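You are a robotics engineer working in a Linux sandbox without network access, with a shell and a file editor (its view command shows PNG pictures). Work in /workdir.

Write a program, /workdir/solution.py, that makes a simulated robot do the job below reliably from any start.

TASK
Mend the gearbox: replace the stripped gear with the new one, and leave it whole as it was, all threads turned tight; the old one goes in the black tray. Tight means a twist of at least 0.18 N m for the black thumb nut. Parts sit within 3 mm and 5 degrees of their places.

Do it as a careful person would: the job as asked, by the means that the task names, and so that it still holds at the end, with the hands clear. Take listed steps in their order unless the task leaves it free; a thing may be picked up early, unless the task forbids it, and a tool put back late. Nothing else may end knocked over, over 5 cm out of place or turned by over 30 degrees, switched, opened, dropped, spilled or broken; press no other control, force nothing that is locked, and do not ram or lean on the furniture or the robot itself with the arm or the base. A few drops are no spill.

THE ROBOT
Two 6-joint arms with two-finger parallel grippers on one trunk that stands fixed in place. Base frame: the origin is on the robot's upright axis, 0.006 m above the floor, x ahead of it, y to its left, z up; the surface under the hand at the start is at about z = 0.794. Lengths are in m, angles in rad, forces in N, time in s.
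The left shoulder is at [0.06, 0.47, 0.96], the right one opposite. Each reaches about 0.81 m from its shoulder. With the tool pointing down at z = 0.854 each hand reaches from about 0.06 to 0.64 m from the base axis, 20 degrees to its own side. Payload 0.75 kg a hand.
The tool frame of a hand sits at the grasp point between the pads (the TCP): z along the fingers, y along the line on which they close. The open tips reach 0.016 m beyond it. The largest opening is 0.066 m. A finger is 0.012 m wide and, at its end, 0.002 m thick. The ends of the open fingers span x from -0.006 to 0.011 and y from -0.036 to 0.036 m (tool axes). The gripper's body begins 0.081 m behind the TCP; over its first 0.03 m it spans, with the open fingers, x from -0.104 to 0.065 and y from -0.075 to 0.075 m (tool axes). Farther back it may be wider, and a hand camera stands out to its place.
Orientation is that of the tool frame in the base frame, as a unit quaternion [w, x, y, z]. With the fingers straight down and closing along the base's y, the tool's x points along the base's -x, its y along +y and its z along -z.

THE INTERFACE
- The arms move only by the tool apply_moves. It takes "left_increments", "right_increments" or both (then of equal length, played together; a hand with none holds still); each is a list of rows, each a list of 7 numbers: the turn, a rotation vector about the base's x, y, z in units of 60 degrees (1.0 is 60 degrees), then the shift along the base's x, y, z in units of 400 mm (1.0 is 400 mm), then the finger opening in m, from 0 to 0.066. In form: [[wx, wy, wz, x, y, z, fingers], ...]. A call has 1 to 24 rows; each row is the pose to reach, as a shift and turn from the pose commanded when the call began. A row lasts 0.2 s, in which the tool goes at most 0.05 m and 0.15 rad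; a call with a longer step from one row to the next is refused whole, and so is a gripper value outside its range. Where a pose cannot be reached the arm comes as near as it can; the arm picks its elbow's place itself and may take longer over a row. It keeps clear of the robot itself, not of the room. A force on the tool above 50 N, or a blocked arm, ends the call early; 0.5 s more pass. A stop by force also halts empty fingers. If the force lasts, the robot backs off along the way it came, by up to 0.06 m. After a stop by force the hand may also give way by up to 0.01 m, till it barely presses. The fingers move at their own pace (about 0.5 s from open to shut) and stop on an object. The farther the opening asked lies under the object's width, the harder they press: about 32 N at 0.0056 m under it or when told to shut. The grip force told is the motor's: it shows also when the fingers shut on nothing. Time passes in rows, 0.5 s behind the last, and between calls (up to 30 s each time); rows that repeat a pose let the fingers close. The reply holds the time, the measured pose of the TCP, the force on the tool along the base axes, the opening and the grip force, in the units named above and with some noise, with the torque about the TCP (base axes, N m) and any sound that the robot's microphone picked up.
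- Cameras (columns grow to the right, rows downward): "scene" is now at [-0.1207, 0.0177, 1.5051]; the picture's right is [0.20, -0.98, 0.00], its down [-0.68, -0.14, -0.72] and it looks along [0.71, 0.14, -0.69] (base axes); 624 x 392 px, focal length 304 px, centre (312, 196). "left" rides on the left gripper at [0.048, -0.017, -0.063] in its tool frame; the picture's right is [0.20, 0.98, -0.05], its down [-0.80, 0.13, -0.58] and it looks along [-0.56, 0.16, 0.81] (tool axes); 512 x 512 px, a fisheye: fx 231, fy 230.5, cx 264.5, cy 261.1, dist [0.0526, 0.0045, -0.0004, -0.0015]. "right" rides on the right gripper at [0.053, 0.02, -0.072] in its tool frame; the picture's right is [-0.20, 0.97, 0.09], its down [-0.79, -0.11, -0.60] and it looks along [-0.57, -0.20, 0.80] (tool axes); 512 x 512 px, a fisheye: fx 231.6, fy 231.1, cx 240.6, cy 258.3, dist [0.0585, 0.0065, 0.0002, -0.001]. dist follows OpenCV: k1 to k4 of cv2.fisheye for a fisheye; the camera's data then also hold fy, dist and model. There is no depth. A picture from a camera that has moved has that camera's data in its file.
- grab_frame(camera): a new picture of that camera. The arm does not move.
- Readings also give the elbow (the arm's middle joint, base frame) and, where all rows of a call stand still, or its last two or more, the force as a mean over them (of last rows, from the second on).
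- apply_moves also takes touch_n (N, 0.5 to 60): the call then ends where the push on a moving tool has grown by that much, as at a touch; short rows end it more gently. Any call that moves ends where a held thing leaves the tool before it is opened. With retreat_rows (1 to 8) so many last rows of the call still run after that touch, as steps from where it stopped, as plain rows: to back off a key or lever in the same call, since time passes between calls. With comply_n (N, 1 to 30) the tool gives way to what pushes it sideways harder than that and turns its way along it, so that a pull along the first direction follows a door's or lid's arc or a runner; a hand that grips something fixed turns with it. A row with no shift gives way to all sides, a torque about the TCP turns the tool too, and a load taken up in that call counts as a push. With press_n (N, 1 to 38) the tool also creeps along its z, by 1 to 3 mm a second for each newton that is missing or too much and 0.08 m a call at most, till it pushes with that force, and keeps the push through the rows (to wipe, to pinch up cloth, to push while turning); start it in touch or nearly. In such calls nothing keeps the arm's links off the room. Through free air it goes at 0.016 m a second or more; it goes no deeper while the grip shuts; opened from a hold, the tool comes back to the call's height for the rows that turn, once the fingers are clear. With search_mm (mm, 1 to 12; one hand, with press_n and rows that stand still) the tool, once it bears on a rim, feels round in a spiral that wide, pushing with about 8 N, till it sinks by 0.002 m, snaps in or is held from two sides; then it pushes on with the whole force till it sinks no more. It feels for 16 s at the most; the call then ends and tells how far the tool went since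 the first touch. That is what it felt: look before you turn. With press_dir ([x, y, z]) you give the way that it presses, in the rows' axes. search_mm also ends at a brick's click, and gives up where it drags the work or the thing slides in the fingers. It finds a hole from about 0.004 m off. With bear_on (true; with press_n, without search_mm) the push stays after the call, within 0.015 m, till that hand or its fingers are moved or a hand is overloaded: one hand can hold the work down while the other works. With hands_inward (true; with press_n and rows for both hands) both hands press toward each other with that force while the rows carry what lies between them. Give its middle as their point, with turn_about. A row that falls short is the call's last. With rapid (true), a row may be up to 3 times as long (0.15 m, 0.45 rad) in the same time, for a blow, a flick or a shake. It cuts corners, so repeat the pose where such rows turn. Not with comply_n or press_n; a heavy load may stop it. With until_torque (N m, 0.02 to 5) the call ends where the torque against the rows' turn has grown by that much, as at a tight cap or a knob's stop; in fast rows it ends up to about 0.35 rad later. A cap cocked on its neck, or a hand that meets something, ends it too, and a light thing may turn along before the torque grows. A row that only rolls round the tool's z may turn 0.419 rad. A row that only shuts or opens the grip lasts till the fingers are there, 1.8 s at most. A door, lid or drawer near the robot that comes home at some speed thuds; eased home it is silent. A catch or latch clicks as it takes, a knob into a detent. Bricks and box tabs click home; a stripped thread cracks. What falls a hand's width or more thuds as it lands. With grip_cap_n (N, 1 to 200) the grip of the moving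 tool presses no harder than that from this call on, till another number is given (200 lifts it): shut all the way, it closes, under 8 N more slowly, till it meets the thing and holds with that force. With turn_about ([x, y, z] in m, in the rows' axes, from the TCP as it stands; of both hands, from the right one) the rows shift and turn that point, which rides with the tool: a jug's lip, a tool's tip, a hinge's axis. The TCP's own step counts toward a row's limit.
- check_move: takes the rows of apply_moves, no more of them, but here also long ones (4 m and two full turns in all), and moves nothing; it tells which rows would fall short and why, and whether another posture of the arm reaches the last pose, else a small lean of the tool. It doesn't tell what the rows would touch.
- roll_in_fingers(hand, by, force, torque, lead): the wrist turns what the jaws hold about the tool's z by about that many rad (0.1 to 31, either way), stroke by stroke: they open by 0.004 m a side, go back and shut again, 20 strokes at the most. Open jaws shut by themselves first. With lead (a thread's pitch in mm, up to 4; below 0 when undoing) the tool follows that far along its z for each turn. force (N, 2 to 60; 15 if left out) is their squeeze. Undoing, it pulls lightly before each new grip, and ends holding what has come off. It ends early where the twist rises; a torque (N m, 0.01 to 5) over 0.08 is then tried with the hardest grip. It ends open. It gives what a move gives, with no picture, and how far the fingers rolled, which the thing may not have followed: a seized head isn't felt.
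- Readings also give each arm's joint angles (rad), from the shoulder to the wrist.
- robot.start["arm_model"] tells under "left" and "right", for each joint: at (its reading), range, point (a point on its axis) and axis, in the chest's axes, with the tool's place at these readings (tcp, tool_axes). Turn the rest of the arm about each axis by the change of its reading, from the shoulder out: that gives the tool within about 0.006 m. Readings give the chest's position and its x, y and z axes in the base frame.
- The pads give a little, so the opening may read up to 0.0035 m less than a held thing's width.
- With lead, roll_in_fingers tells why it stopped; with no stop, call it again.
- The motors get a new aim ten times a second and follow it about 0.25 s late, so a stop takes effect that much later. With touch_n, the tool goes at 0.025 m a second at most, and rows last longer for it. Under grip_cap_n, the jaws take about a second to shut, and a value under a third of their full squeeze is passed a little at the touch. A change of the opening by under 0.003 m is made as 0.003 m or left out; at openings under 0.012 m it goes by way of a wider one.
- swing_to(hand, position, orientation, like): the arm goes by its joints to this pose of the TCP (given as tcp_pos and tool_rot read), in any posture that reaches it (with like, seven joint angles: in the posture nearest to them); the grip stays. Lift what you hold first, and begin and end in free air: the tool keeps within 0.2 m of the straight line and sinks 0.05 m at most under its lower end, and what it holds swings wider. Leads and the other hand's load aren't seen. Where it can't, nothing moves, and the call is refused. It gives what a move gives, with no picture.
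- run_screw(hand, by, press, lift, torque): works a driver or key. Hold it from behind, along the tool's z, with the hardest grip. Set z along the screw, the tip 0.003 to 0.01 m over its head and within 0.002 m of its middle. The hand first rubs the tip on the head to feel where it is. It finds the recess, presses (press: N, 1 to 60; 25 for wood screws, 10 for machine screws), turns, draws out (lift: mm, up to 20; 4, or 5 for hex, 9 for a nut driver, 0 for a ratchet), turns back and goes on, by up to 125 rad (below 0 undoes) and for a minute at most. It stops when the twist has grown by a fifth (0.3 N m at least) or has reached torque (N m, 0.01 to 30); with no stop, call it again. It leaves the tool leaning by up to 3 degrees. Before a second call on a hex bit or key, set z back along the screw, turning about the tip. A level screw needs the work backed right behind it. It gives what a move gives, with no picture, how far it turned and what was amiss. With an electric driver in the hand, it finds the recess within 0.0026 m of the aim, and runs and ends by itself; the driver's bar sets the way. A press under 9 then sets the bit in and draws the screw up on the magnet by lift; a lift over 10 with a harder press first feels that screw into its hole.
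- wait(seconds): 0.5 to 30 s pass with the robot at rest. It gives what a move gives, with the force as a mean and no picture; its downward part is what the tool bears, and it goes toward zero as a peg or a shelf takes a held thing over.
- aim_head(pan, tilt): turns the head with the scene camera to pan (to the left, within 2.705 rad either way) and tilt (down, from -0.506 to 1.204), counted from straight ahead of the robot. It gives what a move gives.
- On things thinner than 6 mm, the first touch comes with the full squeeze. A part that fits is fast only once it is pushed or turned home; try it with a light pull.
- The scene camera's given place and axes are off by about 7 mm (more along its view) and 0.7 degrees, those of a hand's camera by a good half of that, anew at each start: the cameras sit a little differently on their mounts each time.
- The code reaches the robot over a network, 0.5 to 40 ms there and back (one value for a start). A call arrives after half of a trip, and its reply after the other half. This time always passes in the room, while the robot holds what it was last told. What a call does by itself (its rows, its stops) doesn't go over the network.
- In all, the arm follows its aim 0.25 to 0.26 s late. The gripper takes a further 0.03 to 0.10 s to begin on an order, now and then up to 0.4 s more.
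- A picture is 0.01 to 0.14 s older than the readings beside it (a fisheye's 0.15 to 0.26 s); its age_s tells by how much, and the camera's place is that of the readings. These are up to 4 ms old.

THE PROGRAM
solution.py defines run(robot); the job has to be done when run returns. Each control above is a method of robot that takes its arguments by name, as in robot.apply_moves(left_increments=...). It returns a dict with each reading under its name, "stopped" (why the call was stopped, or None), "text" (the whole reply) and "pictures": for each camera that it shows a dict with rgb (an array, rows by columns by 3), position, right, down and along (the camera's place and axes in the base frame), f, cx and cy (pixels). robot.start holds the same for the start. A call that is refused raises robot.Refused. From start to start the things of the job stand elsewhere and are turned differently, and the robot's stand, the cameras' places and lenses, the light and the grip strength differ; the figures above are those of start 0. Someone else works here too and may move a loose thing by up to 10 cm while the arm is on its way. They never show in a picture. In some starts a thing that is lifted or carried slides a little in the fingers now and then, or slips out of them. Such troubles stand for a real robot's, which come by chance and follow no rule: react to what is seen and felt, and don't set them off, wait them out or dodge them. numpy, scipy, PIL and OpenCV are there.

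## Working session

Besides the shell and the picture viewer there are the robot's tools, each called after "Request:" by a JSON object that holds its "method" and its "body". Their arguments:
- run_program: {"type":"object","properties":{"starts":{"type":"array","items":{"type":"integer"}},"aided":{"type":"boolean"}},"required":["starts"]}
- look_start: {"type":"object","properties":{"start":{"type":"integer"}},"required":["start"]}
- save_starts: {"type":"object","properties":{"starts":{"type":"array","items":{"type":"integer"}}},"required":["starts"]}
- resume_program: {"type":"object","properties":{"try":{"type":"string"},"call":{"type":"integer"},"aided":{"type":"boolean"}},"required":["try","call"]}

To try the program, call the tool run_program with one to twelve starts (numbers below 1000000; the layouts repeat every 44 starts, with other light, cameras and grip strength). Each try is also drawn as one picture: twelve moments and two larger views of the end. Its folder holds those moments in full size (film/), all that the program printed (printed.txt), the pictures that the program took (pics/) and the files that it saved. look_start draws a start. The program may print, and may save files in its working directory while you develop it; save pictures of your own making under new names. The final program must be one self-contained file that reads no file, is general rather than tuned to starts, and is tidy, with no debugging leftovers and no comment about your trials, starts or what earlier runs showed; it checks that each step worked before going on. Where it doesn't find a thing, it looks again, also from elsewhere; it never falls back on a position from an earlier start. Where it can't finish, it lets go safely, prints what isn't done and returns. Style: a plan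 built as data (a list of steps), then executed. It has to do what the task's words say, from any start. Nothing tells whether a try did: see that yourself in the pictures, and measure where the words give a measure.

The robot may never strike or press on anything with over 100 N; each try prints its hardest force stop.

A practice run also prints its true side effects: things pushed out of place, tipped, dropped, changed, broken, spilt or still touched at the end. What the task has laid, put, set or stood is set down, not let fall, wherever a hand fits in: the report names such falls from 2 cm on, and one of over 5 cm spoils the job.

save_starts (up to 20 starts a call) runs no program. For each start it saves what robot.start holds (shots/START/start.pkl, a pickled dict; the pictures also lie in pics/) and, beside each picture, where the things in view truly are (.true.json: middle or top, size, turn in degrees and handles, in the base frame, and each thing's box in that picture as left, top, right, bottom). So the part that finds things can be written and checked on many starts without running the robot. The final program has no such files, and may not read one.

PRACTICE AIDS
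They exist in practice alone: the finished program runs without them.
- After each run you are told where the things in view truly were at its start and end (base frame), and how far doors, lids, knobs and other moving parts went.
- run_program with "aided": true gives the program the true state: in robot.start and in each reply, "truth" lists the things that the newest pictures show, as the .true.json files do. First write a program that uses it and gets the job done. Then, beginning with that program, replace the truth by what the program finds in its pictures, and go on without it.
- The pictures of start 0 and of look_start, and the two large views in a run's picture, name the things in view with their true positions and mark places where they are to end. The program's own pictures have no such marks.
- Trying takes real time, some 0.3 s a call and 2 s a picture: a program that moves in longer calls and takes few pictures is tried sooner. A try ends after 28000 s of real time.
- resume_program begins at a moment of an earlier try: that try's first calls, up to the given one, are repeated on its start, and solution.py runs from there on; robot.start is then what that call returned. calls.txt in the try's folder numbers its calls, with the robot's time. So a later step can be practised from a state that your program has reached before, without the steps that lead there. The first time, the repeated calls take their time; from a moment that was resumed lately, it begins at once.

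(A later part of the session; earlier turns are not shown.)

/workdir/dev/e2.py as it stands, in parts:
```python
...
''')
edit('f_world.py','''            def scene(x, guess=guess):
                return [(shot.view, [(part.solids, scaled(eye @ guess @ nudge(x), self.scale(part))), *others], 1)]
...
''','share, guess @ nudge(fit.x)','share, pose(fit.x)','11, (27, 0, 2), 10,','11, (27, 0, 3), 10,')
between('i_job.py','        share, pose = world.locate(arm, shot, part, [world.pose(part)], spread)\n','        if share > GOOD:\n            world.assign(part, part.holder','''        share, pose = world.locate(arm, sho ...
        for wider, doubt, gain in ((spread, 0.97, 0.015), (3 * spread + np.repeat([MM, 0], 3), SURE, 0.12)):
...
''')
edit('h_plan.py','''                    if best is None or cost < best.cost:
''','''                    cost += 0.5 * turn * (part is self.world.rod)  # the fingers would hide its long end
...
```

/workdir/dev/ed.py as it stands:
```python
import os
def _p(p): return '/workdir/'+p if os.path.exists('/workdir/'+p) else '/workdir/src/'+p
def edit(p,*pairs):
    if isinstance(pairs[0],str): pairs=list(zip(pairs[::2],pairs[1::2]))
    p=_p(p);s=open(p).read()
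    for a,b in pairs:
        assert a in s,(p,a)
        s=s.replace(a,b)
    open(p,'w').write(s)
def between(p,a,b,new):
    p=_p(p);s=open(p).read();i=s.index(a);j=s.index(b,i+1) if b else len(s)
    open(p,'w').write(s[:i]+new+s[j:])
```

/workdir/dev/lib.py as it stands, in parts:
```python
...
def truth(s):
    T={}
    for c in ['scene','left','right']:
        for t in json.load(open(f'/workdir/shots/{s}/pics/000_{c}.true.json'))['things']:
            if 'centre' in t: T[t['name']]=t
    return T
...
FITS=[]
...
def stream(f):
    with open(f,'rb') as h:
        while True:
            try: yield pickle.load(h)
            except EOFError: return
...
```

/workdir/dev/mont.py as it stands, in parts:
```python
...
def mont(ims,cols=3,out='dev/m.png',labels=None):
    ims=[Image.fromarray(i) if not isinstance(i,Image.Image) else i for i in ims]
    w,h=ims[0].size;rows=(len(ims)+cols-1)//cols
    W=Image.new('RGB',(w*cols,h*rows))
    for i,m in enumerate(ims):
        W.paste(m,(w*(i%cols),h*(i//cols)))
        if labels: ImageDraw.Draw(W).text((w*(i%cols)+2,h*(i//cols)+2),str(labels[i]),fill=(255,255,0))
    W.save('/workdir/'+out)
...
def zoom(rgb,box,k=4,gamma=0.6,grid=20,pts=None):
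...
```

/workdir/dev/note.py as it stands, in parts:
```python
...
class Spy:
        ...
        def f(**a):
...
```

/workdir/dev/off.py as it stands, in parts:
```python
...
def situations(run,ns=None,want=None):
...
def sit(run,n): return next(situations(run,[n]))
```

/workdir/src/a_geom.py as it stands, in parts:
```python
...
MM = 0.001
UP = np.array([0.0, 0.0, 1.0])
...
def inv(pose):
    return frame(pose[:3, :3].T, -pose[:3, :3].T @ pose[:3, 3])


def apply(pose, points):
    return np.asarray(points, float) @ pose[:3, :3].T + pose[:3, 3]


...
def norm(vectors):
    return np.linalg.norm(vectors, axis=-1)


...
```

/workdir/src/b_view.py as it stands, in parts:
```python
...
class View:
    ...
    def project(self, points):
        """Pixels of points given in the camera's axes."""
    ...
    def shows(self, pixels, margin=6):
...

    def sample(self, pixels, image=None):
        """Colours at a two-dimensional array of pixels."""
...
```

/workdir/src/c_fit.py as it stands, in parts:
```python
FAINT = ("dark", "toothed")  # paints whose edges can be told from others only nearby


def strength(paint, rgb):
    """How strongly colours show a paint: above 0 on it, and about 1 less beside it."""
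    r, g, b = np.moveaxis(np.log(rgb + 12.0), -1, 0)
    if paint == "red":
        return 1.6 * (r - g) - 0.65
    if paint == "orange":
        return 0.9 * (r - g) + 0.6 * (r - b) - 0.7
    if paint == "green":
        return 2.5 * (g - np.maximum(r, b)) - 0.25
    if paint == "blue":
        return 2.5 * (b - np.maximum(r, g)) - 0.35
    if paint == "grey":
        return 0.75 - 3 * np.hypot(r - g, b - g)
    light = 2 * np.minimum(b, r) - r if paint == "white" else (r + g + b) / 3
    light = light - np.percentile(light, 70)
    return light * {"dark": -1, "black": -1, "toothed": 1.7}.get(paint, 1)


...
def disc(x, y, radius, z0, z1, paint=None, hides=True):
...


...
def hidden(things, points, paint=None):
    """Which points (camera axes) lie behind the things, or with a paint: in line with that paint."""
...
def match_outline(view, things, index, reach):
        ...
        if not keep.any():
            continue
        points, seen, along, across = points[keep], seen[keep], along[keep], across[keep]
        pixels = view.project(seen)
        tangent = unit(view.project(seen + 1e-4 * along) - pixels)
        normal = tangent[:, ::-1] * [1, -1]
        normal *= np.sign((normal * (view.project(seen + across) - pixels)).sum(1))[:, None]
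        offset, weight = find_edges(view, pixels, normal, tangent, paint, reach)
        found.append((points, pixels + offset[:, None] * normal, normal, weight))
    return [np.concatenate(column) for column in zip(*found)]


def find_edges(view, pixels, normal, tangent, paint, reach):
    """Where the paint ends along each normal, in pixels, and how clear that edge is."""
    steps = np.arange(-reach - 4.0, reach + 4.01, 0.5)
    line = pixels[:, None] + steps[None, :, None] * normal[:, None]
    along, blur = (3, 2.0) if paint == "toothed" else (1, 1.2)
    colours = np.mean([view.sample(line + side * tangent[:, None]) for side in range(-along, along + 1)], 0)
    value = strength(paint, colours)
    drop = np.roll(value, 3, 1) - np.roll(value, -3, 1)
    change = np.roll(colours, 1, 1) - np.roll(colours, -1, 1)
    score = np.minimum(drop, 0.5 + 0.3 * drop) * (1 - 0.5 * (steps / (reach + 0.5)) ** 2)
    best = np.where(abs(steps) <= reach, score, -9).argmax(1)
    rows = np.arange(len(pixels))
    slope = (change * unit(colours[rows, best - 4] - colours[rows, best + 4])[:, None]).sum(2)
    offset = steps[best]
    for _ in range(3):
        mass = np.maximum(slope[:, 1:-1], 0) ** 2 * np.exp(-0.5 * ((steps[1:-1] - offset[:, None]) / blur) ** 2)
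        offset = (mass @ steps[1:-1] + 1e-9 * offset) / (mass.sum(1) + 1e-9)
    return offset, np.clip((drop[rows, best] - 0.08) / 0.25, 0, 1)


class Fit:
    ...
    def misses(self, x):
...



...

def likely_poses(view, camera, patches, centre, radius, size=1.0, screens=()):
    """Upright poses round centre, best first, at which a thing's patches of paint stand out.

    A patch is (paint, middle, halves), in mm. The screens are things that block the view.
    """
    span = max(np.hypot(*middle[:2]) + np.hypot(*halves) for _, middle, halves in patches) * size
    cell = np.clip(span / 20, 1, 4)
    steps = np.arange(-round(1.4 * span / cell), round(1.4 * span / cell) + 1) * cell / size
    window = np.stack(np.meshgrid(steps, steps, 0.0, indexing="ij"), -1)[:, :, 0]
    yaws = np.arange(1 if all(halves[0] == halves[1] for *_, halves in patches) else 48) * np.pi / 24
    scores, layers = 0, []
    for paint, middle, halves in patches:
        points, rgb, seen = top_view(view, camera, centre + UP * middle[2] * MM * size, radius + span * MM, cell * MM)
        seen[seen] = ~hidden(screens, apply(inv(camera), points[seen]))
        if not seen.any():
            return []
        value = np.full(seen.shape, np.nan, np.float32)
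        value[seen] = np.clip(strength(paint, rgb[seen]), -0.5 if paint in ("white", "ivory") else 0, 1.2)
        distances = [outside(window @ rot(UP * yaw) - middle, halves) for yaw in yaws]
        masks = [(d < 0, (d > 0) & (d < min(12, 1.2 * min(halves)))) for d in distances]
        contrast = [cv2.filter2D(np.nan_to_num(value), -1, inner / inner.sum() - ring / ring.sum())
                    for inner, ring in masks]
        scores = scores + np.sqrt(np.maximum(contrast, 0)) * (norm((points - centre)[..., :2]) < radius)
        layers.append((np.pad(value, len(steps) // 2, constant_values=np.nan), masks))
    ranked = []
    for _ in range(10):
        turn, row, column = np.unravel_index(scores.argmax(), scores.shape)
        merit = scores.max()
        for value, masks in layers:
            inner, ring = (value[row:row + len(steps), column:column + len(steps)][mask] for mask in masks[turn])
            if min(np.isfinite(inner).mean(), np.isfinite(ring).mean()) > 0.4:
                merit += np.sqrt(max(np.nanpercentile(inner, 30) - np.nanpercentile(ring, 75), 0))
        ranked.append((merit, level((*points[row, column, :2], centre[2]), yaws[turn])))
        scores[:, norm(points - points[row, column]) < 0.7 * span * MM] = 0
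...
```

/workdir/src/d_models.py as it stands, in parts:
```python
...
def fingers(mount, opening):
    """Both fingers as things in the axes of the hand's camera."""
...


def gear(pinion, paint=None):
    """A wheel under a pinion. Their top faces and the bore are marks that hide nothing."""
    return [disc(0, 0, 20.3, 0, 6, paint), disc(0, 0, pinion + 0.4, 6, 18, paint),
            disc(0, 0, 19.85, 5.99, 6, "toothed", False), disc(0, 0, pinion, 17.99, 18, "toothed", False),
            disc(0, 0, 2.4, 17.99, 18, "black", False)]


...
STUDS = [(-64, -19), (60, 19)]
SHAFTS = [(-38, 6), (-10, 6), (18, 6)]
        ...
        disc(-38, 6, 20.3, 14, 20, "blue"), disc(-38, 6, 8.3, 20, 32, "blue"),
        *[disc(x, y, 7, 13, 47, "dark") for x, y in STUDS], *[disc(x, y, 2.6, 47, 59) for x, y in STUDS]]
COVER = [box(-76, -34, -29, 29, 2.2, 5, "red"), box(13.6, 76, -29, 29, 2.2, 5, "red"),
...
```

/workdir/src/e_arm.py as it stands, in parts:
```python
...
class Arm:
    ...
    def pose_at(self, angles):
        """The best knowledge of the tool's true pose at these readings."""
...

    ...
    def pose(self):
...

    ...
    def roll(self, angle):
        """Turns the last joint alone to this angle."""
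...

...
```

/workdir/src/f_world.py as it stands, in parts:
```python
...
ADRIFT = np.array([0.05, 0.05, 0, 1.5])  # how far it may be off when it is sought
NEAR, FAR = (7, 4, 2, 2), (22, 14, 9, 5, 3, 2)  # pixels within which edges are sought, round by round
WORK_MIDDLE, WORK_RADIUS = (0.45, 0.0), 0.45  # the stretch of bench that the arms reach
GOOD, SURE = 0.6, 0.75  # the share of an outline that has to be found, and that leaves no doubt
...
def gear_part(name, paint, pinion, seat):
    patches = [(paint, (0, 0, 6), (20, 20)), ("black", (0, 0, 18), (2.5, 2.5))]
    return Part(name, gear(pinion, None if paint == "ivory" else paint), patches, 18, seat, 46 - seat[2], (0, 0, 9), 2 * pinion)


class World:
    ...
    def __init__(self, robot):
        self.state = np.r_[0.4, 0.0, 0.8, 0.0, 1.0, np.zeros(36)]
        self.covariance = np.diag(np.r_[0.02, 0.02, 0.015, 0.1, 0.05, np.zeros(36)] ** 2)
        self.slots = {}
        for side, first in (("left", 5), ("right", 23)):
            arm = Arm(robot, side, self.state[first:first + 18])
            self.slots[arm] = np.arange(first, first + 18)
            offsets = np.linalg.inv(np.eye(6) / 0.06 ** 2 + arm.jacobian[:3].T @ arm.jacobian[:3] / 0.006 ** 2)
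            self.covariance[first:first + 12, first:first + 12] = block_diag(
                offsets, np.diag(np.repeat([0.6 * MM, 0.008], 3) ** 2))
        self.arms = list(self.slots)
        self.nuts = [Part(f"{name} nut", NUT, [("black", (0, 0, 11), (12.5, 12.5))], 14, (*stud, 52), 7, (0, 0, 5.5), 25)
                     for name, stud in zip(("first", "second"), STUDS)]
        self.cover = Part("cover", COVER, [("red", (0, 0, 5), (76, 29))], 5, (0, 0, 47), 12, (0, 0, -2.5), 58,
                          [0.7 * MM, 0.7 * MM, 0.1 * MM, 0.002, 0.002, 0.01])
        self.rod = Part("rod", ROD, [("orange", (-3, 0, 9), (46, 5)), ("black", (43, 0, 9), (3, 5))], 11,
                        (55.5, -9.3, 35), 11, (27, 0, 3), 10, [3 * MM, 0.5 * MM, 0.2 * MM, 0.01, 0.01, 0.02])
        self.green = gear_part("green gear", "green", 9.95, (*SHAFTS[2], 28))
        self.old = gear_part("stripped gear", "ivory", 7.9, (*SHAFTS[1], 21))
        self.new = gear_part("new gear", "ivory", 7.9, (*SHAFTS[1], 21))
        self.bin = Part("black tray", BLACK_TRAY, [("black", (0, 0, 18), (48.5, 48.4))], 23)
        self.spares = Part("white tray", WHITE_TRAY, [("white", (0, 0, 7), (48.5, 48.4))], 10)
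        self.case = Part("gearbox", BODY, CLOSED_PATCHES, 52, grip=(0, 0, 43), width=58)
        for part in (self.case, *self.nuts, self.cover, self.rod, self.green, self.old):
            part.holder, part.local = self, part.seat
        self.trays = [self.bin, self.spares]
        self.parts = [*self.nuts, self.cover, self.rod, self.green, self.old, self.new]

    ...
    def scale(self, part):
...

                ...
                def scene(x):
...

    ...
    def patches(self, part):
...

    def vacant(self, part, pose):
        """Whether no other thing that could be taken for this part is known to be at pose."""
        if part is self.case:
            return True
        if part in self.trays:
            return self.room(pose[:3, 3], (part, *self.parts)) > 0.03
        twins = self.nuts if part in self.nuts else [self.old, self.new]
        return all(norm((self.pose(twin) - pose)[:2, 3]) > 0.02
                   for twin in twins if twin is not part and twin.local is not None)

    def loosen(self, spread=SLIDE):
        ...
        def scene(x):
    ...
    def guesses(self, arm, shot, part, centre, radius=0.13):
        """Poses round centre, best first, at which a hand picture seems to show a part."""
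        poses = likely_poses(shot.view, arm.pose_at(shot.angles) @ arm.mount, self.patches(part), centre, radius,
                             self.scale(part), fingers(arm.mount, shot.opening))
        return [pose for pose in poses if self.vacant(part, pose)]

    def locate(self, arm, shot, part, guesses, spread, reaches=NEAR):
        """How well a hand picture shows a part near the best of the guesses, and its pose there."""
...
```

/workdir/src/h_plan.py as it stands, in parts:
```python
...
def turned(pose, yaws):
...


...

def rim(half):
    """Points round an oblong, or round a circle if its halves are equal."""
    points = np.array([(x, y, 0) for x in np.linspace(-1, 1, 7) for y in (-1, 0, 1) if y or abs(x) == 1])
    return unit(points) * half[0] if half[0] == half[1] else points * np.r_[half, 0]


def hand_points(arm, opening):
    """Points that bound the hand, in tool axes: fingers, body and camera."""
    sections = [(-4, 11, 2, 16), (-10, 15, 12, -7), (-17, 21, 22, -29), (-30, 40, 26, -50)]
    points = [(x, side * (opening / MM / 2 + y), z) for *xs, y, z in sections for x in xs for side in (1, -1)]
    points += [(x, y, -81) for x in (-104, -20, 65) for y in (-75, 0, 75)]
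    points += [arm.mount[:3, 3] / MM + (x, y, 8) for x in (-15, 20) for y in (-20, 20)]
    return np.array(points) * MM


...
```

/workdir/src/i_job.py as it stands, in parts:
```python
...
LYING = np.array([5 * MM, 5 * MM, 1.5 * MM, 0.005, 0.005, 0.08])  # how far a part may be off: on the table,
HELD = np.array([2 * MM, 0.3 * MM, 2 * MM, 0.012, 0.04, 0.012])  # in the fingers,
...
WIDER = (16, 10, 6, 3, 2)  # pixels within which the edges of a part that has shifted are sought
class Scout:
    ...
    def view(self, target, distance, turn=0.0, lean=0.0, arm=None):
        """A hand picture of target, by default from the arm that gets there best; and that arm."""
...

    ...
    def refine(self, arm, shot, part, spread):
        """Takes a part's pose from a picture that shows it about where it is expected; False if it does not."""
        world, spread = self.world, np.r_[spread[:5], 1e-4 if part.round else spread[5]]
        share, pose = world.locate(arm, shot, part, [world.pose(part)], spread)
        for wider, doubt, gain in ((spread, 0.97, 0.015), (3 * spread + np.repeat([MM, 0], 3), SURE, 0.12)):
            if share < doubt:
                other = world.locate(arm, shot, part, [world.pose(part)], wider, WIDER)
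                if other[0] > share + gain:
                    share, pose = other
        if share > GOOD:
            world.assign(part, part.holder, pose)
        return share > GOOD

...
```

```bash
cd /workdir/dev; python3 - <<'EOF'
from ed import *
edit('c_fit.py',
'''    along, blur = (3, 2.0) if paint == "toothed" else (1, 1.2)
    colours = np.mean([view.sample(line + side * tangent[:, None]) for side in range(-along, along + 1)], 0)
''','''    along, merge = (3, np.min) if paint == "toothed" else (1, np.mean)
    colours = merge([view.sample(line + side * tangent[:, None]) for side in range(-along, along + 1)], 0)
''','/ blur) ** 2)','/ 1.2) ** 2)',
'''found.append((points, pixels + offset[:, None] * normal, normal, weight))''','''found.append((points, pixels + offset[:, None] * normal, normal, weight * TRUST.get(paint, 1)))''',
'''FAINT = ("dark", "toothed")  # paints whose edges can be told from others only nearby
''','''FAINT = ("dark", "toothed")  # paints whose edges can be told from others only nearby
TRUST = {"hole": 4}  # how much more than others an edge counts
''','{"dark": -1, "black": -1, "toothed": 1.7}','{"dark": -1, "black": -1, "hole": -1, "toothed": 1.7}')
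edit('d_models.py','disc(0, 0, 19.85, 5.99, 6, "toothed", False), disc(0, 0, pinion, 17.99, 18, "toothed", False)','disc(0, 0, 18.8, 5.99, 6, "toothed", False), disc(0, 0, pinion - 1.1, 17.99, 18, "toothed", False)',
'disc(0, 0, 2.4, 17.99, 18, "black", False)','disc(0, 0, 2.4, 17.99, 18, "hole", False)',
'*[disc(x, y, 2.6, 47, 59) for x, y in STUDS]]','*[disc(x, y, 2.6, 47, 59) for x, y in STUDS],\n        *[disc(x, y, 3.3, 13, 47.5) for x, y in SHAFTS[1:]]]')
EOF
cat > e_rad.py <<'EOF'
"""signed misses (mm) of the gear marks, by mark, with the gear at its true place"""
from off import *
rows=[]
for run in sys.argv[1:]:
    for n,job,arm,shot,T,st in situations(run,want=lambda j,a,s:('sight' in s or 'set_down' in s or 'check_hold' in s) and any(x in s for x in('put_in','discard','take_out'))):
        w=job.world
        for part in (w.green,w.old,w.new):
            if part.holder is w or norm((w.pose(part)-arm.pose)[:2,3])>.03: continue
            FITS.clear();share,pose=w.locate(arm,shot,part,[w.pose(part)],HELD*[1,1,1,1,1,.01] if part.holder else LYING*[1,1,.5,1,1,.01]);f=FITS[-1]
            if share<.7: continue
            P,E,N,W=f.matches[0][0];m=-f.misses(f.x);d=norm(f.scene(f.x)[0][1][0][1][:3,3]);r=norm(P[:,:2])*1000;z=P[:,2]*1000
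            g=[(abs(r-18.8)<.3),(r>5)&(r<9.3)&(z>17.98)&((part is not w.green)|(r<9.5)),r<3]
            rows.append([part is w.green,d*1000,*[np.median(m[k&(W>.2)])*d/231*1000 if (k&(W>.2)).any() else np.nan for k in g],*[np.mean((abs(m[k])<1.2)&(W[k]>.2)) for k in g]])
rows=np.array(rows)
for gr in (0,1):
    for a,b in ((0,105),(105,125),(125,300)):
        k=(rows[:,0]==gr)&(rows[:,1]>a)&(rows[:,1]<=b);print(gr,a,k.sum(),np.nanmean(rows[k,2:],0),np.nanstd(rows[k,2:5],0))
EOF
export OMP_NUM_THREADS=1 OPENBLAS_NUM_THREADS=1; python3 e_rad.py 022_start{0,22,35,4,6,7} 2>&1 | tail -8
```

```text
numpy/_core/_methods.py:144: RuntimeWarning: invalid value encountered in scalar divide
  ret = ret.dtype.type(ret / rcount)
0 0 43 [ 0.09  0.27 -0.37  0.82  0.56  0.66] [0.06 0.19 0.2 ]
0 105 34 [ 0.15  0.34 -0.36  0.77  0.63  0.76] [0.12 0.18 0.15]
0 125 9 [ 0.39  0.38 -0.53  0.72  0.71  0.69] [0.09 0.08 0.11]
1 0 10 [ 0.19  0.28 -0.23  0.83  0.69  0.83] [0.07 0.08 0.15]
1 105 24 [ 0.32  0.35 -0.32  0.69  0.63  0.76] [0.16 0.16 0.13]
1 125 7 [ 0.24  0.36 -0.46  0.58  0.7   0.79] [0.07 0.08 0.09]
```

```bash
cd /workdir/dev; python3 - <<'EOF'
from ed import *
edit('d_models.py','disc(0, 0, 18.8, 5.99','disc(0, 0, 18.9, 5.99','pinion - 1.1','pinion - 0.75','disc(0, 0, 2.4, 17.99','disc(0, 0, 2.0, 17.99')
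EOF
export OMP_NUM_THREADS=1 OPENBLAS_NUM_THREADS=1; python3 e_rad.py 022_start{0,22,35,4,6,7} 2>&1 | tail -6 & python3 e_gear.py 022_start{0,22,35,4,6,7} >/tmp/a; wait; cat /tmp/a
```

```text
0 0 44 [ 0.1  -0.03 -0.02  0.8   0.65  0.91] [0.08 0.15 0.07]
0 105 35 [0.13 0.05 0.02 0.81 0.72 0.98] [0.1  0.11 0.09]
0 125 9 [ 0.38  0.1  -0.08  0.92  0.78  1.  ] [0.08 0.11 0.07]
1 0 9 [0.13 0.   0.08 0.85 0.74 0.84] [0.03 0.07 0.26]
1 105 27 [0.31 0.13 0.08 0.7  0.74 0.96] [0.15 0.13 0.09]
1 125 7 [0.25 0.14 0.   0.59 0.78 1.  ] [0.05 0.08 0.08]

 0 gre 413: 3.0,14.7,21/57(1.1,1.6) 3.3,14.6,21/67(0.6,1.3) 
 0 str 445: 3.7,13.0,1/73(1.7,2.1) 3.8,12.9,1/75(0.8,2.7) 
 0 new 502: 4.5,13.8,-10/88 4.5,13.8,-10/82 
 0 new 543: 7.1,11.7,21/90 7.3,11.3,21/90 7.0,11.7,22/85(0.7,4.8) 7.1,11.6,21/92(0.6,4.6) 7.1,11.5,21/86(1.0,4.0) 7.1,11.5,21/87(0.7,4.2) 7.1,11.8,20/86(2.0,3.6) 
 0 gre 626: 4.1,14.4,19/85 4.2,14.2,20/79 4.1,14.3,20/75(0.7,0.7) 4.2,14.0,21/71(1.1,1.4) 4.3,14.1,21/64(0.9,1.1) 
  rms [0.9  0.59 3.02] mean [-0.41 -0.37  2.67]

 22 gre 370: 4.8,18.0,9/74(0.7,1.3) 4.7,18.3,9/74(1.2,1.0) 
 22 str 411: 3.4,14.6,-11/74(1.6,1.4) 3.4,14.2,-10/76(1.2,2.2) 
 22 new 452: 3.4,14.4,-19/86 3.4,14.3,-17/86 3.6,13.8,-16/77(1.5,1.2) 3.4,14.0,-16/81(1.7,1.3) 2.8,14.9,-16/74(0.9,0.1) 
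 22 gre 502: 3.8,14.2,-9/79 3.8,14.2,-8/77 3.9,13.9,-7/88(0.5,0.2) 3.9,13.9,-7/84(0.2,0.5) 3.7,14.7,-9/82(1.7,-0.3) 
  rms [1.04 0.66 1.12] mean [ 0.01 -0.25  0.88]

 35 gre 373: 4.3,14.7,-1/71(0.9,1.1) 4.2,14.8,-2/81(0.7,1.2) 
 35 str 404: 3.0,14.1,2/89(0.7,2.4) 3.0,13.8,3/91(0.4,3.2) 
 35 new 443: 3.6,11.7,-0/81 3.7,11.2,2/82 4.2,10.7,1/70(1.5,2.6) 7.0,7.0,-0/72(4.1,6.5) 6.9,7.6,7/69(3.8,5.7) 6.9,7.1,4/69(4.0,6.1) 6.7,8.1,3/82(3.6,5.9) 6.9,7.0,7/77(3.8,6.1) 6.6,7.7,10/77(3.4,6.3) 
 35 new 607: 3.3,13.4,2/89 3.3,13.4,2/91 6.5,9.1,-0/69(4.5,6.7) 6.3,9.2,0/73(4.7,6.4) 5.9,8.9,11/71(4.3,6.4) 5.8,8.9,9/77(3.3,6.6) 5.5,8.8,15/74(2.6,6.1) 5.6,8.7,13/87(3.3,5.9) 5.1,8.7,18/66(3.3,5.5) 
 35 new 737: 3.5,15.0,11/87 3.5,15.0,11/83 6.0,11.5,9/82(4.4,6.4) 6.0,11.2,9/84(3.6,6.5) 6.4,10.1,12/77(3.3,6.4) 6.5,9.9,10/76(4.1,6.5) 6.2,9.7,15/77(2.1,5.6) 6.2,9.5,13/73(3.1,5.6) 6.3,8.5,16/69(2.1,5.6) 
 35 new 863: 3.9,13.8,-12/94 3.8,13.9,-12/94 3.7,13.8,-10/85(1.6,2.3) 3.7,13.7,-9/92(1.7,2.4) 3.8,13.8,-9/79(1.8,2.4) 
 35 gre 911: 3.9,14.0,1/87 3.8,14.2,0/78 3.7,14.6,-1/78(0.9,1.3) 3.8,13.2,6/72(0.4,2.2) 3.2,14.9,4/65(0.3,0.2) 
  rms [2.75 1.19 5.1 ] mean [2.12 0.74 4.65]

 4 gre 375: 1.6,14.2,3/72(0.4,2.1) 1.7,14.3,2/83(0.5,2.5) 
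 4 str 411: 3.5,15.3,11/76(1.2,3.3) 3.7,14.7,11/76(0.6,4.3) 
  rms [0.64 0.35 3.16] mean [-0.55 -0.02  3.05]

 6 gre 481: 3.8,12.3,1/67(1.7,2.5) 3.4,12.9,1/73(1.0,2.0) 
 6 str 514: 4.0,15.5,-29/65(2.5,2.0) 
 6 str 537: 4.7,14.3,-29/72(2.0,1.5) 4.8,13.8,-29/85(2.8,2.3) 
  rms [1.71 1.23 2.1 ] mean [-1.6  -1.14  2.07]

 7 gre 368: 2.2,13.6,-17/92(1.0,1.8) 2.3,13.3,-18/81(1.5,2.5) 
 7 str 398: 3.7,14.5,-29/86(2.5,1.9) 3.6,14.2,-29/93(2.3,2.8) 
 7 str 435: 6.7,12.3,-18/89 6.7,12.1,-17/79 
 7 new 475: 0.2,10.9,1/71 0.3,10.5,3/69 0.1,11.0,2/83(0.9,3.6) 0.1,11.0,2/84(0.8,3.3) 0.1,10.7,5/91(1.9,3.0) 
 7 gre 529: 3.9,13.2,-16/87 3.8,13.5,-17/83 3.7,13.7,-18/78(0.5,1.6) 3.6,13.8,-17/86(0.9,1.5) 4.1,13.1,-18/89(1.1,1.7) 
  rms [1.43 0.41 2.49] mean [-1.29 -0.29  2.38]
```

```bash
cd /workdir/dev; python3 - <<'EOF'
from ed import *
edit('d_models.py','disc(0, 0, 18.9, 5.99','disc(0, 0, 19.4, 5.99','pinion - 0.75','pinion - 0.5','disc(0, 0, 2.0, 17.99','disc(0, 0, 2.05, 17.99','def gear(pinion, paint=None)','def gear(pinion, paint)')
edit('f_world.py','gear(pinion, None if paint == "ivory" else paint)','gear(pinion, paint)')
edit('c_fit.py','''    value = strength(paint, colours)
    drop = np.roll(value, 3, 1) - np.roll(value, -3, 1)
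''','''    value = np.log(colours + 12.0) if paint == "ivory" else strength(paint, colours)
    drop = np.roll(value, 3, 1) - np.roll(value, -3, 1)
    if paint == "ivory":  # it may be lighter or darker than what is behind it
        drop = norm(drop)
''','FAINT = ("dark", "toothed")','FAINT = ("dark", "toothed", "ivory")')
between('i_job.py','        share, pose = world.locate(arm, shot, part, [world.pose(part)], spread)','        if share > GOOD:','''        share, pose = 0.0, None
        for wider, reaches, doubt, gain in ((spread, CLOSE, 1, 0), (spread, NEAR, 0.95, 0.04), (spread, WIDER, 0.97, 0.04),
                                            (3 * spread + np.repeat([MM, 0], 3), WIDER, SURE, 0.12)):
            if share < doubt:
                other = world.locate(arm, shot, part, [world.pose(part)], wider, reaches)
                if other[0] > share + gain:
                    share, pose = other
''')
edit('f_world.py','NEAR, FAR = (7, 4, 2, 2), ','CLOSE, NEAR, FAR = (3, 2, 2), (7, 4, 2, 2), ')
EOF
export OMP_NUM_THREADS=1 OPENBLAS_NUM_THREADS=1; python3 e_gear.py 022_start{0,22,35} >/tmp/a & python3 e_gear.py 022_start{4,6,7} >/tmp/b; wait; cat /tmp/a /tmp/b
```

```text
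 0 gre 413: 2.8,15.5,21/75(1.0,1.0) 2.9,15.5,20/77(0.5,0.4) 
 0 str 445: 1.7,16.0,2/67(0.8,-0.9) 2.5,15.1,-1/64(1.1,0.5) 
 0 new 502: 3.4,15.8,-12/79 3.3,15.9,-12/66 
 0 new 543: 5.0,15.1,21/77 5.5,14.3,21/81 5.0,14.7,24/77(0.7,1.5) 5.5,14.3,21/80(0.6,1.6) 5.4,14.5,20/71(0.3,0.7) 5.5,14.2,20/78(0.5,1.2) 5.6,14.4,20/76(0.9,0.7) 
 0 gre 626: 3.8,14.8,19/81 3.8,14.7,20/80 4.0,14.4,20/78(0.8,0.5) 4.1,14.2,20/76(1.2,1.3) 3.9,14.6,18/79(1.1,0.8) 
  rms [0.54 0.64 1.01] mean [ 0.27 -0.06  0.78]

 22 gre 370: 4.0,19.3,8/80(0.5,0.1) 3.9,19.5,8/81(0.7,-0.1) 
 22 str 411: 1.3,17.5,-9/58(1.1,-1.3) 1.6,16.6,-8/75(1.2,-0.1) 
 22 new 452: 2.5,16.0,-20/84 2.4,16.0,-19/72 2.7,15.4,-18/85(0.8,-0.2) 2.5,15.6,-18/81(0.5,-0.1) 2.1,16.4,-19/80(1.3,-1.2) 
 22 gre 502: 3.2,15.3,-11/89 3.2,15.5,-11/89 3.3,14.8,-8/86(0.3,-0.6) 3.3,14.8,-9/86(0.6,-0.3) 3.1,15.4,-11/86(1.1,-0.9) 
  rms [0.69 0.52 0.66] mean [ 0.02  0.03 -0.47]

 35 gre 373: 3.4,16.0,-1/77(0.1,-0.2) 3.5,15.9,-2/83(0.1,0.1) 
 35 str 404: 1.7,16.2,1/66(0.9,0.3) 1.6,16.4,0/77(1.2,0.6) 
 35 new 443: 2.4,13.6,-2/70 2.5,13.0,1/66 2.9,12.7,-0/75(0.7,0.6) 3.0,12.3,1/76(0.3,1.0) 3.2,11.8,4/65(0.2,1.3) 3.1,12.1,5/76(0.3,0.9) 3.2,12.0,7/71(0.3,1.7) 3.2,11.9,9/72(0.2,1.0) 3.2,11.9,8/77(0.5,1.8) 
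 35 new 607: 1.9,15.6,-0/71 1.9,15.6,0/77 2.4,14.6,1/78(0.6,1.1) 2.4,14.5,1/77(1.0,0.9) 2.3,13.5,10/74(1.2,1.5) 2.5,13.5,10/72(0.7,1.8) 2.4,13.0,15/71(0.4,1.5) 2.4,13.2,14/66(0.7,1.0) 2.3,12.4,18/70(0.9,1.4) 
 35 new 737: 2.0,17.5,10/67 2.0,17.4,11/70 2.7,16.3,11/69(1.5,1.3) 2.7,15.9,11/62(0.6,1.5) 3.1,14.8,13/73(0.8,1.4) 3.2,14.8,12/70(1.1,1.4) 3.3,13.8,15/67(0.5,1.2) 3.4,13.8,15/71(0.7,1.0) 3.4,12.5,17/74(0.6,1.2) 
 35 new 863: 2.6,15.5,-11/79 2.6,15.6,-11/72 2.6,15.3,-10/68(0.4,0.9) 2.6,15.7,-12/74(0.7,0.5) 2.7,15.0,-10/79(0.8,1.2) 
 35 gre 911: 3.2,15.1,-0/89 3.1,15.3,-0/83 3.0,15.8,-2/86(0.2,0.1) 2.9,15.5,0/79(0.7,-0.0) 2.7,15.0,5/70(0.8,0.1) 
  rms [0.59 0.41 1.11] mean [0.1  0.05 0.97]

 4 gre 375: 1.3,14.5,2/83(0.3,1.8) 1.2,15.2,1/87(0.4,1.7) 
 4 str 411: 1.6,18.9,13/75(0.5,-0.4) 2.0,17.5,11/67(0.9,1.4) 
  rms [0.5  0.25 1.44] mean [ 0.36 -0.16  1.12]

 6 gre 481: 3.0,13.9,-1/71(1.5,1.0) 2.9,14.2,-1/78(1.1,0.8) 
 6 str 514: MIS2.5,17.2,-32/57(0.6,0.8) 
 6 str 537: MIS3.4,16.1,-30/53(0.3,0.3) 3.2,17.1,-30/59(0.1,-0.3) 
  rms [0.52 0.73 0.7 ] mean [-0.41 -0.5   0.52]

 7 gre 368: 1.8,14.4,-20/95(0.8,1.2) 1.7,14.6,-21/89(0.7,1.2) 
 7 str 398: 1.8,17.2,-29/65(0.3,-0.2) 2.1,16.6,-29/80(0.1,1.0) 
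 7 str 435: 5.6,14.2,-19/65 5.8,13.8,-18/64 
 7 new 475: -1.2,13.8,-4/74 -1.0,13.9,-7/65 -1.1,13.1,-1/83(0.5,1.5) -1.1,13.0,-0/83(0.4,1.4) -1.5,13.2,4/77(0.6,0.5) 
 7 gre 529: 3.5,14.1,-18/90 3.4,14.5,-20/87 3.4,14.4,-19/86(0.5,1.1) 3.3,14.4,-19/94(0.7,1.0) 3.6,13.9,-20/93(0.8,1.2) 
  rms [0.51 0.29 1.07] mean [-0.28 -0.03  0.96]
```

```bash
cd /workdir/dev; python3 - <<'EOF'
from ed import *
edit('d_models.py','disc(0, 0, 19.4, 5.99','disc(0, 0, 19.6, 5.99','disc(0, 0, 20.3, 0, 6, paint)','disc(0, 0, 20.4, 0, 6, paint)','pinion - 0.5','pinion - 0.4')
edit('f_world.py','("black", (0, 0, 18), (2.5, 2.5))','("hole", (0, 0, 18), (2.3, 2.3))')
edit('c_fit.py','-0.5 if paint in ("white", "ivory") else 0, 1.2)','{"white": -0.5, "ivory": -0.5, "hole": -2}.get(paint, 0), 1.2)')
from lib import *
print([ (s,truth(s)['new gear']['tilt']) for s in range(44) if 'new gear' in truth(s) and truth(s)['new gear']['tilt']], sum('new gear' in truth(s) for s in range(44)))
EOF
cat > e_spot.py <<'EOF'
"""lying parts: rank and share of the true guess, best share of a false one"""
from off import *
NAME={'cover':'red gearbox cover','rod':'orange pusher rod','white tray':'white spares tray','first nut':'black thumb nut','second nut':'black thumb nut'}
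kinds=[a for a in sys.argv[1:] if '_start' not in a];rng=np.random.default_rng(0)
for run in [a for a in sys.argv[1:] if '_start' in a]:
    TT={n:[t for t in r.get('truth') or [] if 'centre' in t] for n,k,a,r in stream(f'/workdir/runs/{run}/calls.pkl') if k=='grab_frame'}
    print('\n',run[9:],end=': ');lastn={}
    for n,job,arm,shot,T,st in situations(run,want=lambda j,a,s:a and 'watch' not in s and a.bracket is not a.told):
        w=job.world
        for part in [p for p in w.parts+w.trays if any(k in p.name for k in kinds) and p.holder is None]:
            ts=[t for t in TT[n] if t['name']==NAME.get(part.name,part.name)]
            if part.local is not None: ts.sort(key=lambda t:norm(t['centre']-part.local[:3,3]))
            if not ts or ts[0]['foot_top_z'][0]>w.table+.02: continue
            p=np.array(ts[0]['centre']);cam=arm.pose@arm.mount;q=apply(inv(cam),p[None])
            if norm(q)[0]>.25 or hidden(fingers(arm.mount,shot.opening),q)[0] or norm((p-arm.pose[:3,3])[:2])>.1 or n-lastn.get(part,-9)<3:continue
            lastn[part]=n
            centre=np.r_[p[:2]+rng.uniform(-.06,.06,2),w.table+2*MM]
            G=w.guesses(arm,shot,part,centre);R=[]
            for g in G:
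                share,pose=w.locate(arm,shot,part,turned(g,(0,np.pi) if part in(w.cover,w.rod) else [0]),LYING*[1,1,3,1,1,1],(8,5,3,2))
                R.append((share,pose is not None and norm(pose[:2,3]-p[:2])<.014))
            t=[(i,s) for i,(s,ok) in enumerate(R) if ok];f=max([(s,i) for i,(s,ok) in enumerate(R) if not ok]+[(0,0)])
            print(f'{n}{part.name[0]}',f'#{t[0][0]}={t[0][1]*100:.0f}' if t else 'NONE',f'f{f[0]*100:.0f};',end=' ')
EOF
export OMP_NUM_THREADS=1 OPENBLAS_NUM_THREADS=1; python3 e_spot.py new strip 022_start{0,22,35} >/tmp/a & python3 e_spot.py new strip 022_start{4,6,7} >/tmp/b; wait; cat /tmp/a /tmp/b
```

```text
[] 44

 0: 42n #0=95 f47; 45n #0=95 f39; 392n #0=92 f51; 464s #0=88 f50; 472n #0=86 f39; 481n #0=94 f42; 484n #0=95 f43; 488n #0=86 f32; 492n #0=73 f37; 521n #0=93 f38; 528n #0=104 f34; 535n #0=95 f43; 788s #0=87 f43; 
 22: 42n #0=86 f48; 45n #0=83 f39; 48n #0=94 f44; 431s #0=91 f41; 439n #1=76 f70; 442n NONE f49; 
 35: 47n #0=93 f52; 52n #0=76 f33; 422s #0=91 f51; 430n #0=87 f37; 436n #0=81 f37; 588n #0=100 f43; 591n #0=94 f64; 595n #0=93 f82; 602n #0=80 f41; 718n #0=91 f51; 722n #0=100 f70; 727n #0=84 f44; 849n #0=93 f48; 853n #0=95 f50; 856n #0=82 f28; 966s #0=93 f50; 969s #0=97 f43; 
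 4: 47n #1=68 f63; 50n #0=78 f50; 53n #0=70 f53; 57n #0=79 f49; 431s #0=86 f47; 
 6: 50n #0=93 f51; 53n NONE f44; 56n #2=95 f50; 59n #0=102 f47; 66n #0=93 f42; 76n NONE f43; 92n #0=66 f40; 557s #0=79 f47; 
 7: 47n #0=103 f37; 164n #0=91 f55; 383n NONE f75; 414s #1=77 f54; 421s #0=85 f63; 426s #0=67 f39; 455s #0=91 f54; 463n #0=97 f53; 469n #1=73 f43; 
```

```bash
cd /workdir/dev; cat > v_spot.py <<'EOF'
from off import *
ims=[];L=[]
for a in sys.argv[1:]:
    r,n,name=a.split(':');n,job,arm,shot,T,st=sit('022_start'+r if '_' not in r else r,int(n));w=job.world
    part=[p for p in w.parts+w.trays if name in p.name][0]
    NAME={'cover':'red gearbox cover','rod':'orange pusher rod','white tray':'white spares tray','first nut':'black thumb nut','second nut':'black thumb nut'}
    p=np.array(T[NAME.get(part.name,part.name)]['centre']) if part not in w.nuts else w.pose(part)[:3,3];cam=arm.pose@arm.mount
    G=w.guesses(arm,shot,part,np.r_[p[:2],w.table+2*MM]);im=shot.view.rgb.astype('u1').copy()
    for i,g in enumerate(G):
        share,pose=w.locate(arm,shot,part,[g],LYING*[1,1,3,1,1,1],(8,5,3,2))
        q=shot.view.project(apply(inv(cam)@g,(0,0,part.height))).astype(int)
        cv2.circle(im,tuple(q),1,(255,0,0));cv2.putText(im,f'{i}:{share*100:.0f}',tuple(q+3),0,.3,(255,0,255))
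    c=np.clip(shot.view.project(apply(inv(cam),p)).astype(int),130,382);ims.append(zoom(im,(*(c-130),*(c+130)),400/260,1,0,[]));L.append(a)
mont(ims,4,labels=L)
EOF
python3 v_spot.py 22:439:new 22:442:new 35:595:new 4:47:new 6:53:new 6:76:new 7:383:new 7:421:strip
```

```text
(no output)
```

View /workdir/dev/m.png

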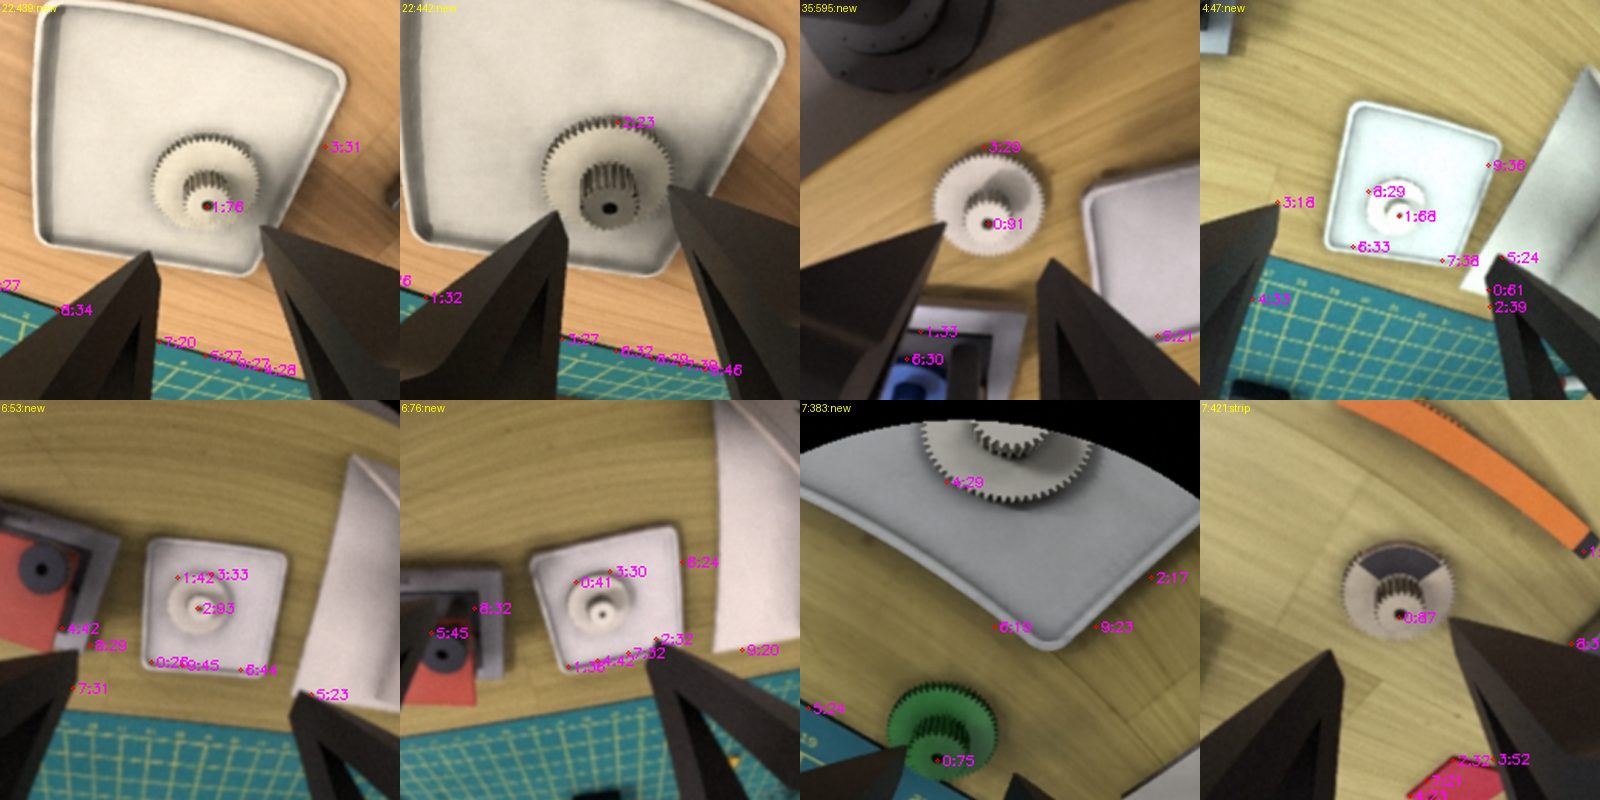

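```bash
cd /workdir/dev; python3 - <<'EOF'
from ed import *
edit('c_fit.py','''                    for inner, ring in masks]
        scores =''','''                    for inner, ring in masks]
        if paint == "hole":
            ring = (masks[0][1] & (distances[0] > 1)).astype(np.uint8)
            contrast = [4 * (np.nan_to_num(value, nan=-2) - cv2.dilate(np.nan_to_num(value, nan=2), ring))]
        scores =''','''        drop = norm(drop)
''','''        drop = norm(drop) * (np.roll(strength("grey", colours), 8, 1) > -0.7)
''')
edit('f_world.py','''        twins = self.nuts if part in self.nuts else [self.old, self.new]
        return all(norm((self.pose(twin) - pose)[:2, 3]) > 0.02
                   for twin in twins if twin is not part and twin.local is not None)
''','''        return all(norm((self.pose(other) - pose)[:3, 3]) > 0.02
                   for other in self.parts if other is not part and other.local is not None)
''','''        poses = likely_poses(shot.view, arm.pose_at(shot.angles) @ arm.mount, self.patches(part), centre, radius,
                             self.scale(part), fingers(arm.mount, shot.opening))
        return [pose for pose in poses if self.vacant(part, pose)]
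''','''        camera, screens = arm.pose_at(shot.angles) @ arm.mount, fingers(arm.mount, shot.opening)

        def visible(pose):
            points = apply(inv(camera) @ pose, rim(part.half) + UP * part.height / 2)
            return np.mean(shot.view.shows(shot.view.project(points)) & ~hidden(screens, points)) > 0.6

        poses = likely_poses(shot.view, camera, self.patches(part), centre, radius, self.scale(part), screens)
        return [pose for pose in poses if self.vacant(part, pose) and visible(pose)]
''')
s=open('/workdir/src/h_plan.py').read();i=s.index('def rim(');j=s.index('def hand_points');r=s[i:j]
edit('h_plan.py',r,'');edit('c_fit.py','def likely_poses',r+'def likely_poses')
EOF
export OMP_NUM_THREADS=1 OPENBLAS_NUM_THREADS=1; python3 e_spot.py gear nut 022_start{0,22,35} >/tmp/a & python3 e_spot.py gear nut 022_start{4,6,7} >/tmp/b; wait; cat /tmp/a /tmp/b | sed -E 's/ [0-9]+[a-z] #0=(8|9|10)[0-9] f([0-9]|[1-5][0-9]);/./g'
```

```text
 0:............... 436g #0=94 f60;.. 441g NONE f34;. 445s #0=100 f62; 445g NONE f52;........ 492n #0=73 f35;... 552f #0=100 f60; 552g NONE f30;. 555g NONE f36; 574f #0=100 f69; 574g NONE f40;. 578g NONE f48;.. 611g NONE f34;................. 779s #0=100 f70;........ 
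 22:......... 439n #0=76 f45; 442n #0=76 f43;... 594s #0=56 f65;..... 
 35:. 52n #0=75 f46; 157f #0=100 f60;...................... 856f #0=79 f33;. 863f #0=57 f43; 866f #0=68 f20;........ 
 4: 47n #0=68 f43; 50n #0=78 f40; 53n #0=70 f44; 57n #0=79 f49;........ 
 6:... 59n #0=102 f81;. 76n #0=67 f55; 92n #0=66 f33;.. 398s NONE f45;. 557s #0=79 f26;. 639s NONE f55; 660f #0=86 f62; 660s NONE f55; 
 7:.. 164n NONE f54; 260f #1=100 f55;.. 383n NONE f28; 414s #0=76 f31;. 426s #0=65 f32;.. 469n #1=74 f34;............. 
```

```bash
cd /workdir/dev; python3 v_spot.py 0:441:green 0:552:green 0:611:green 22:594:second 6:59:new 6:398:second 7:164:new 7:426:strip
```

```text
(no output)
```

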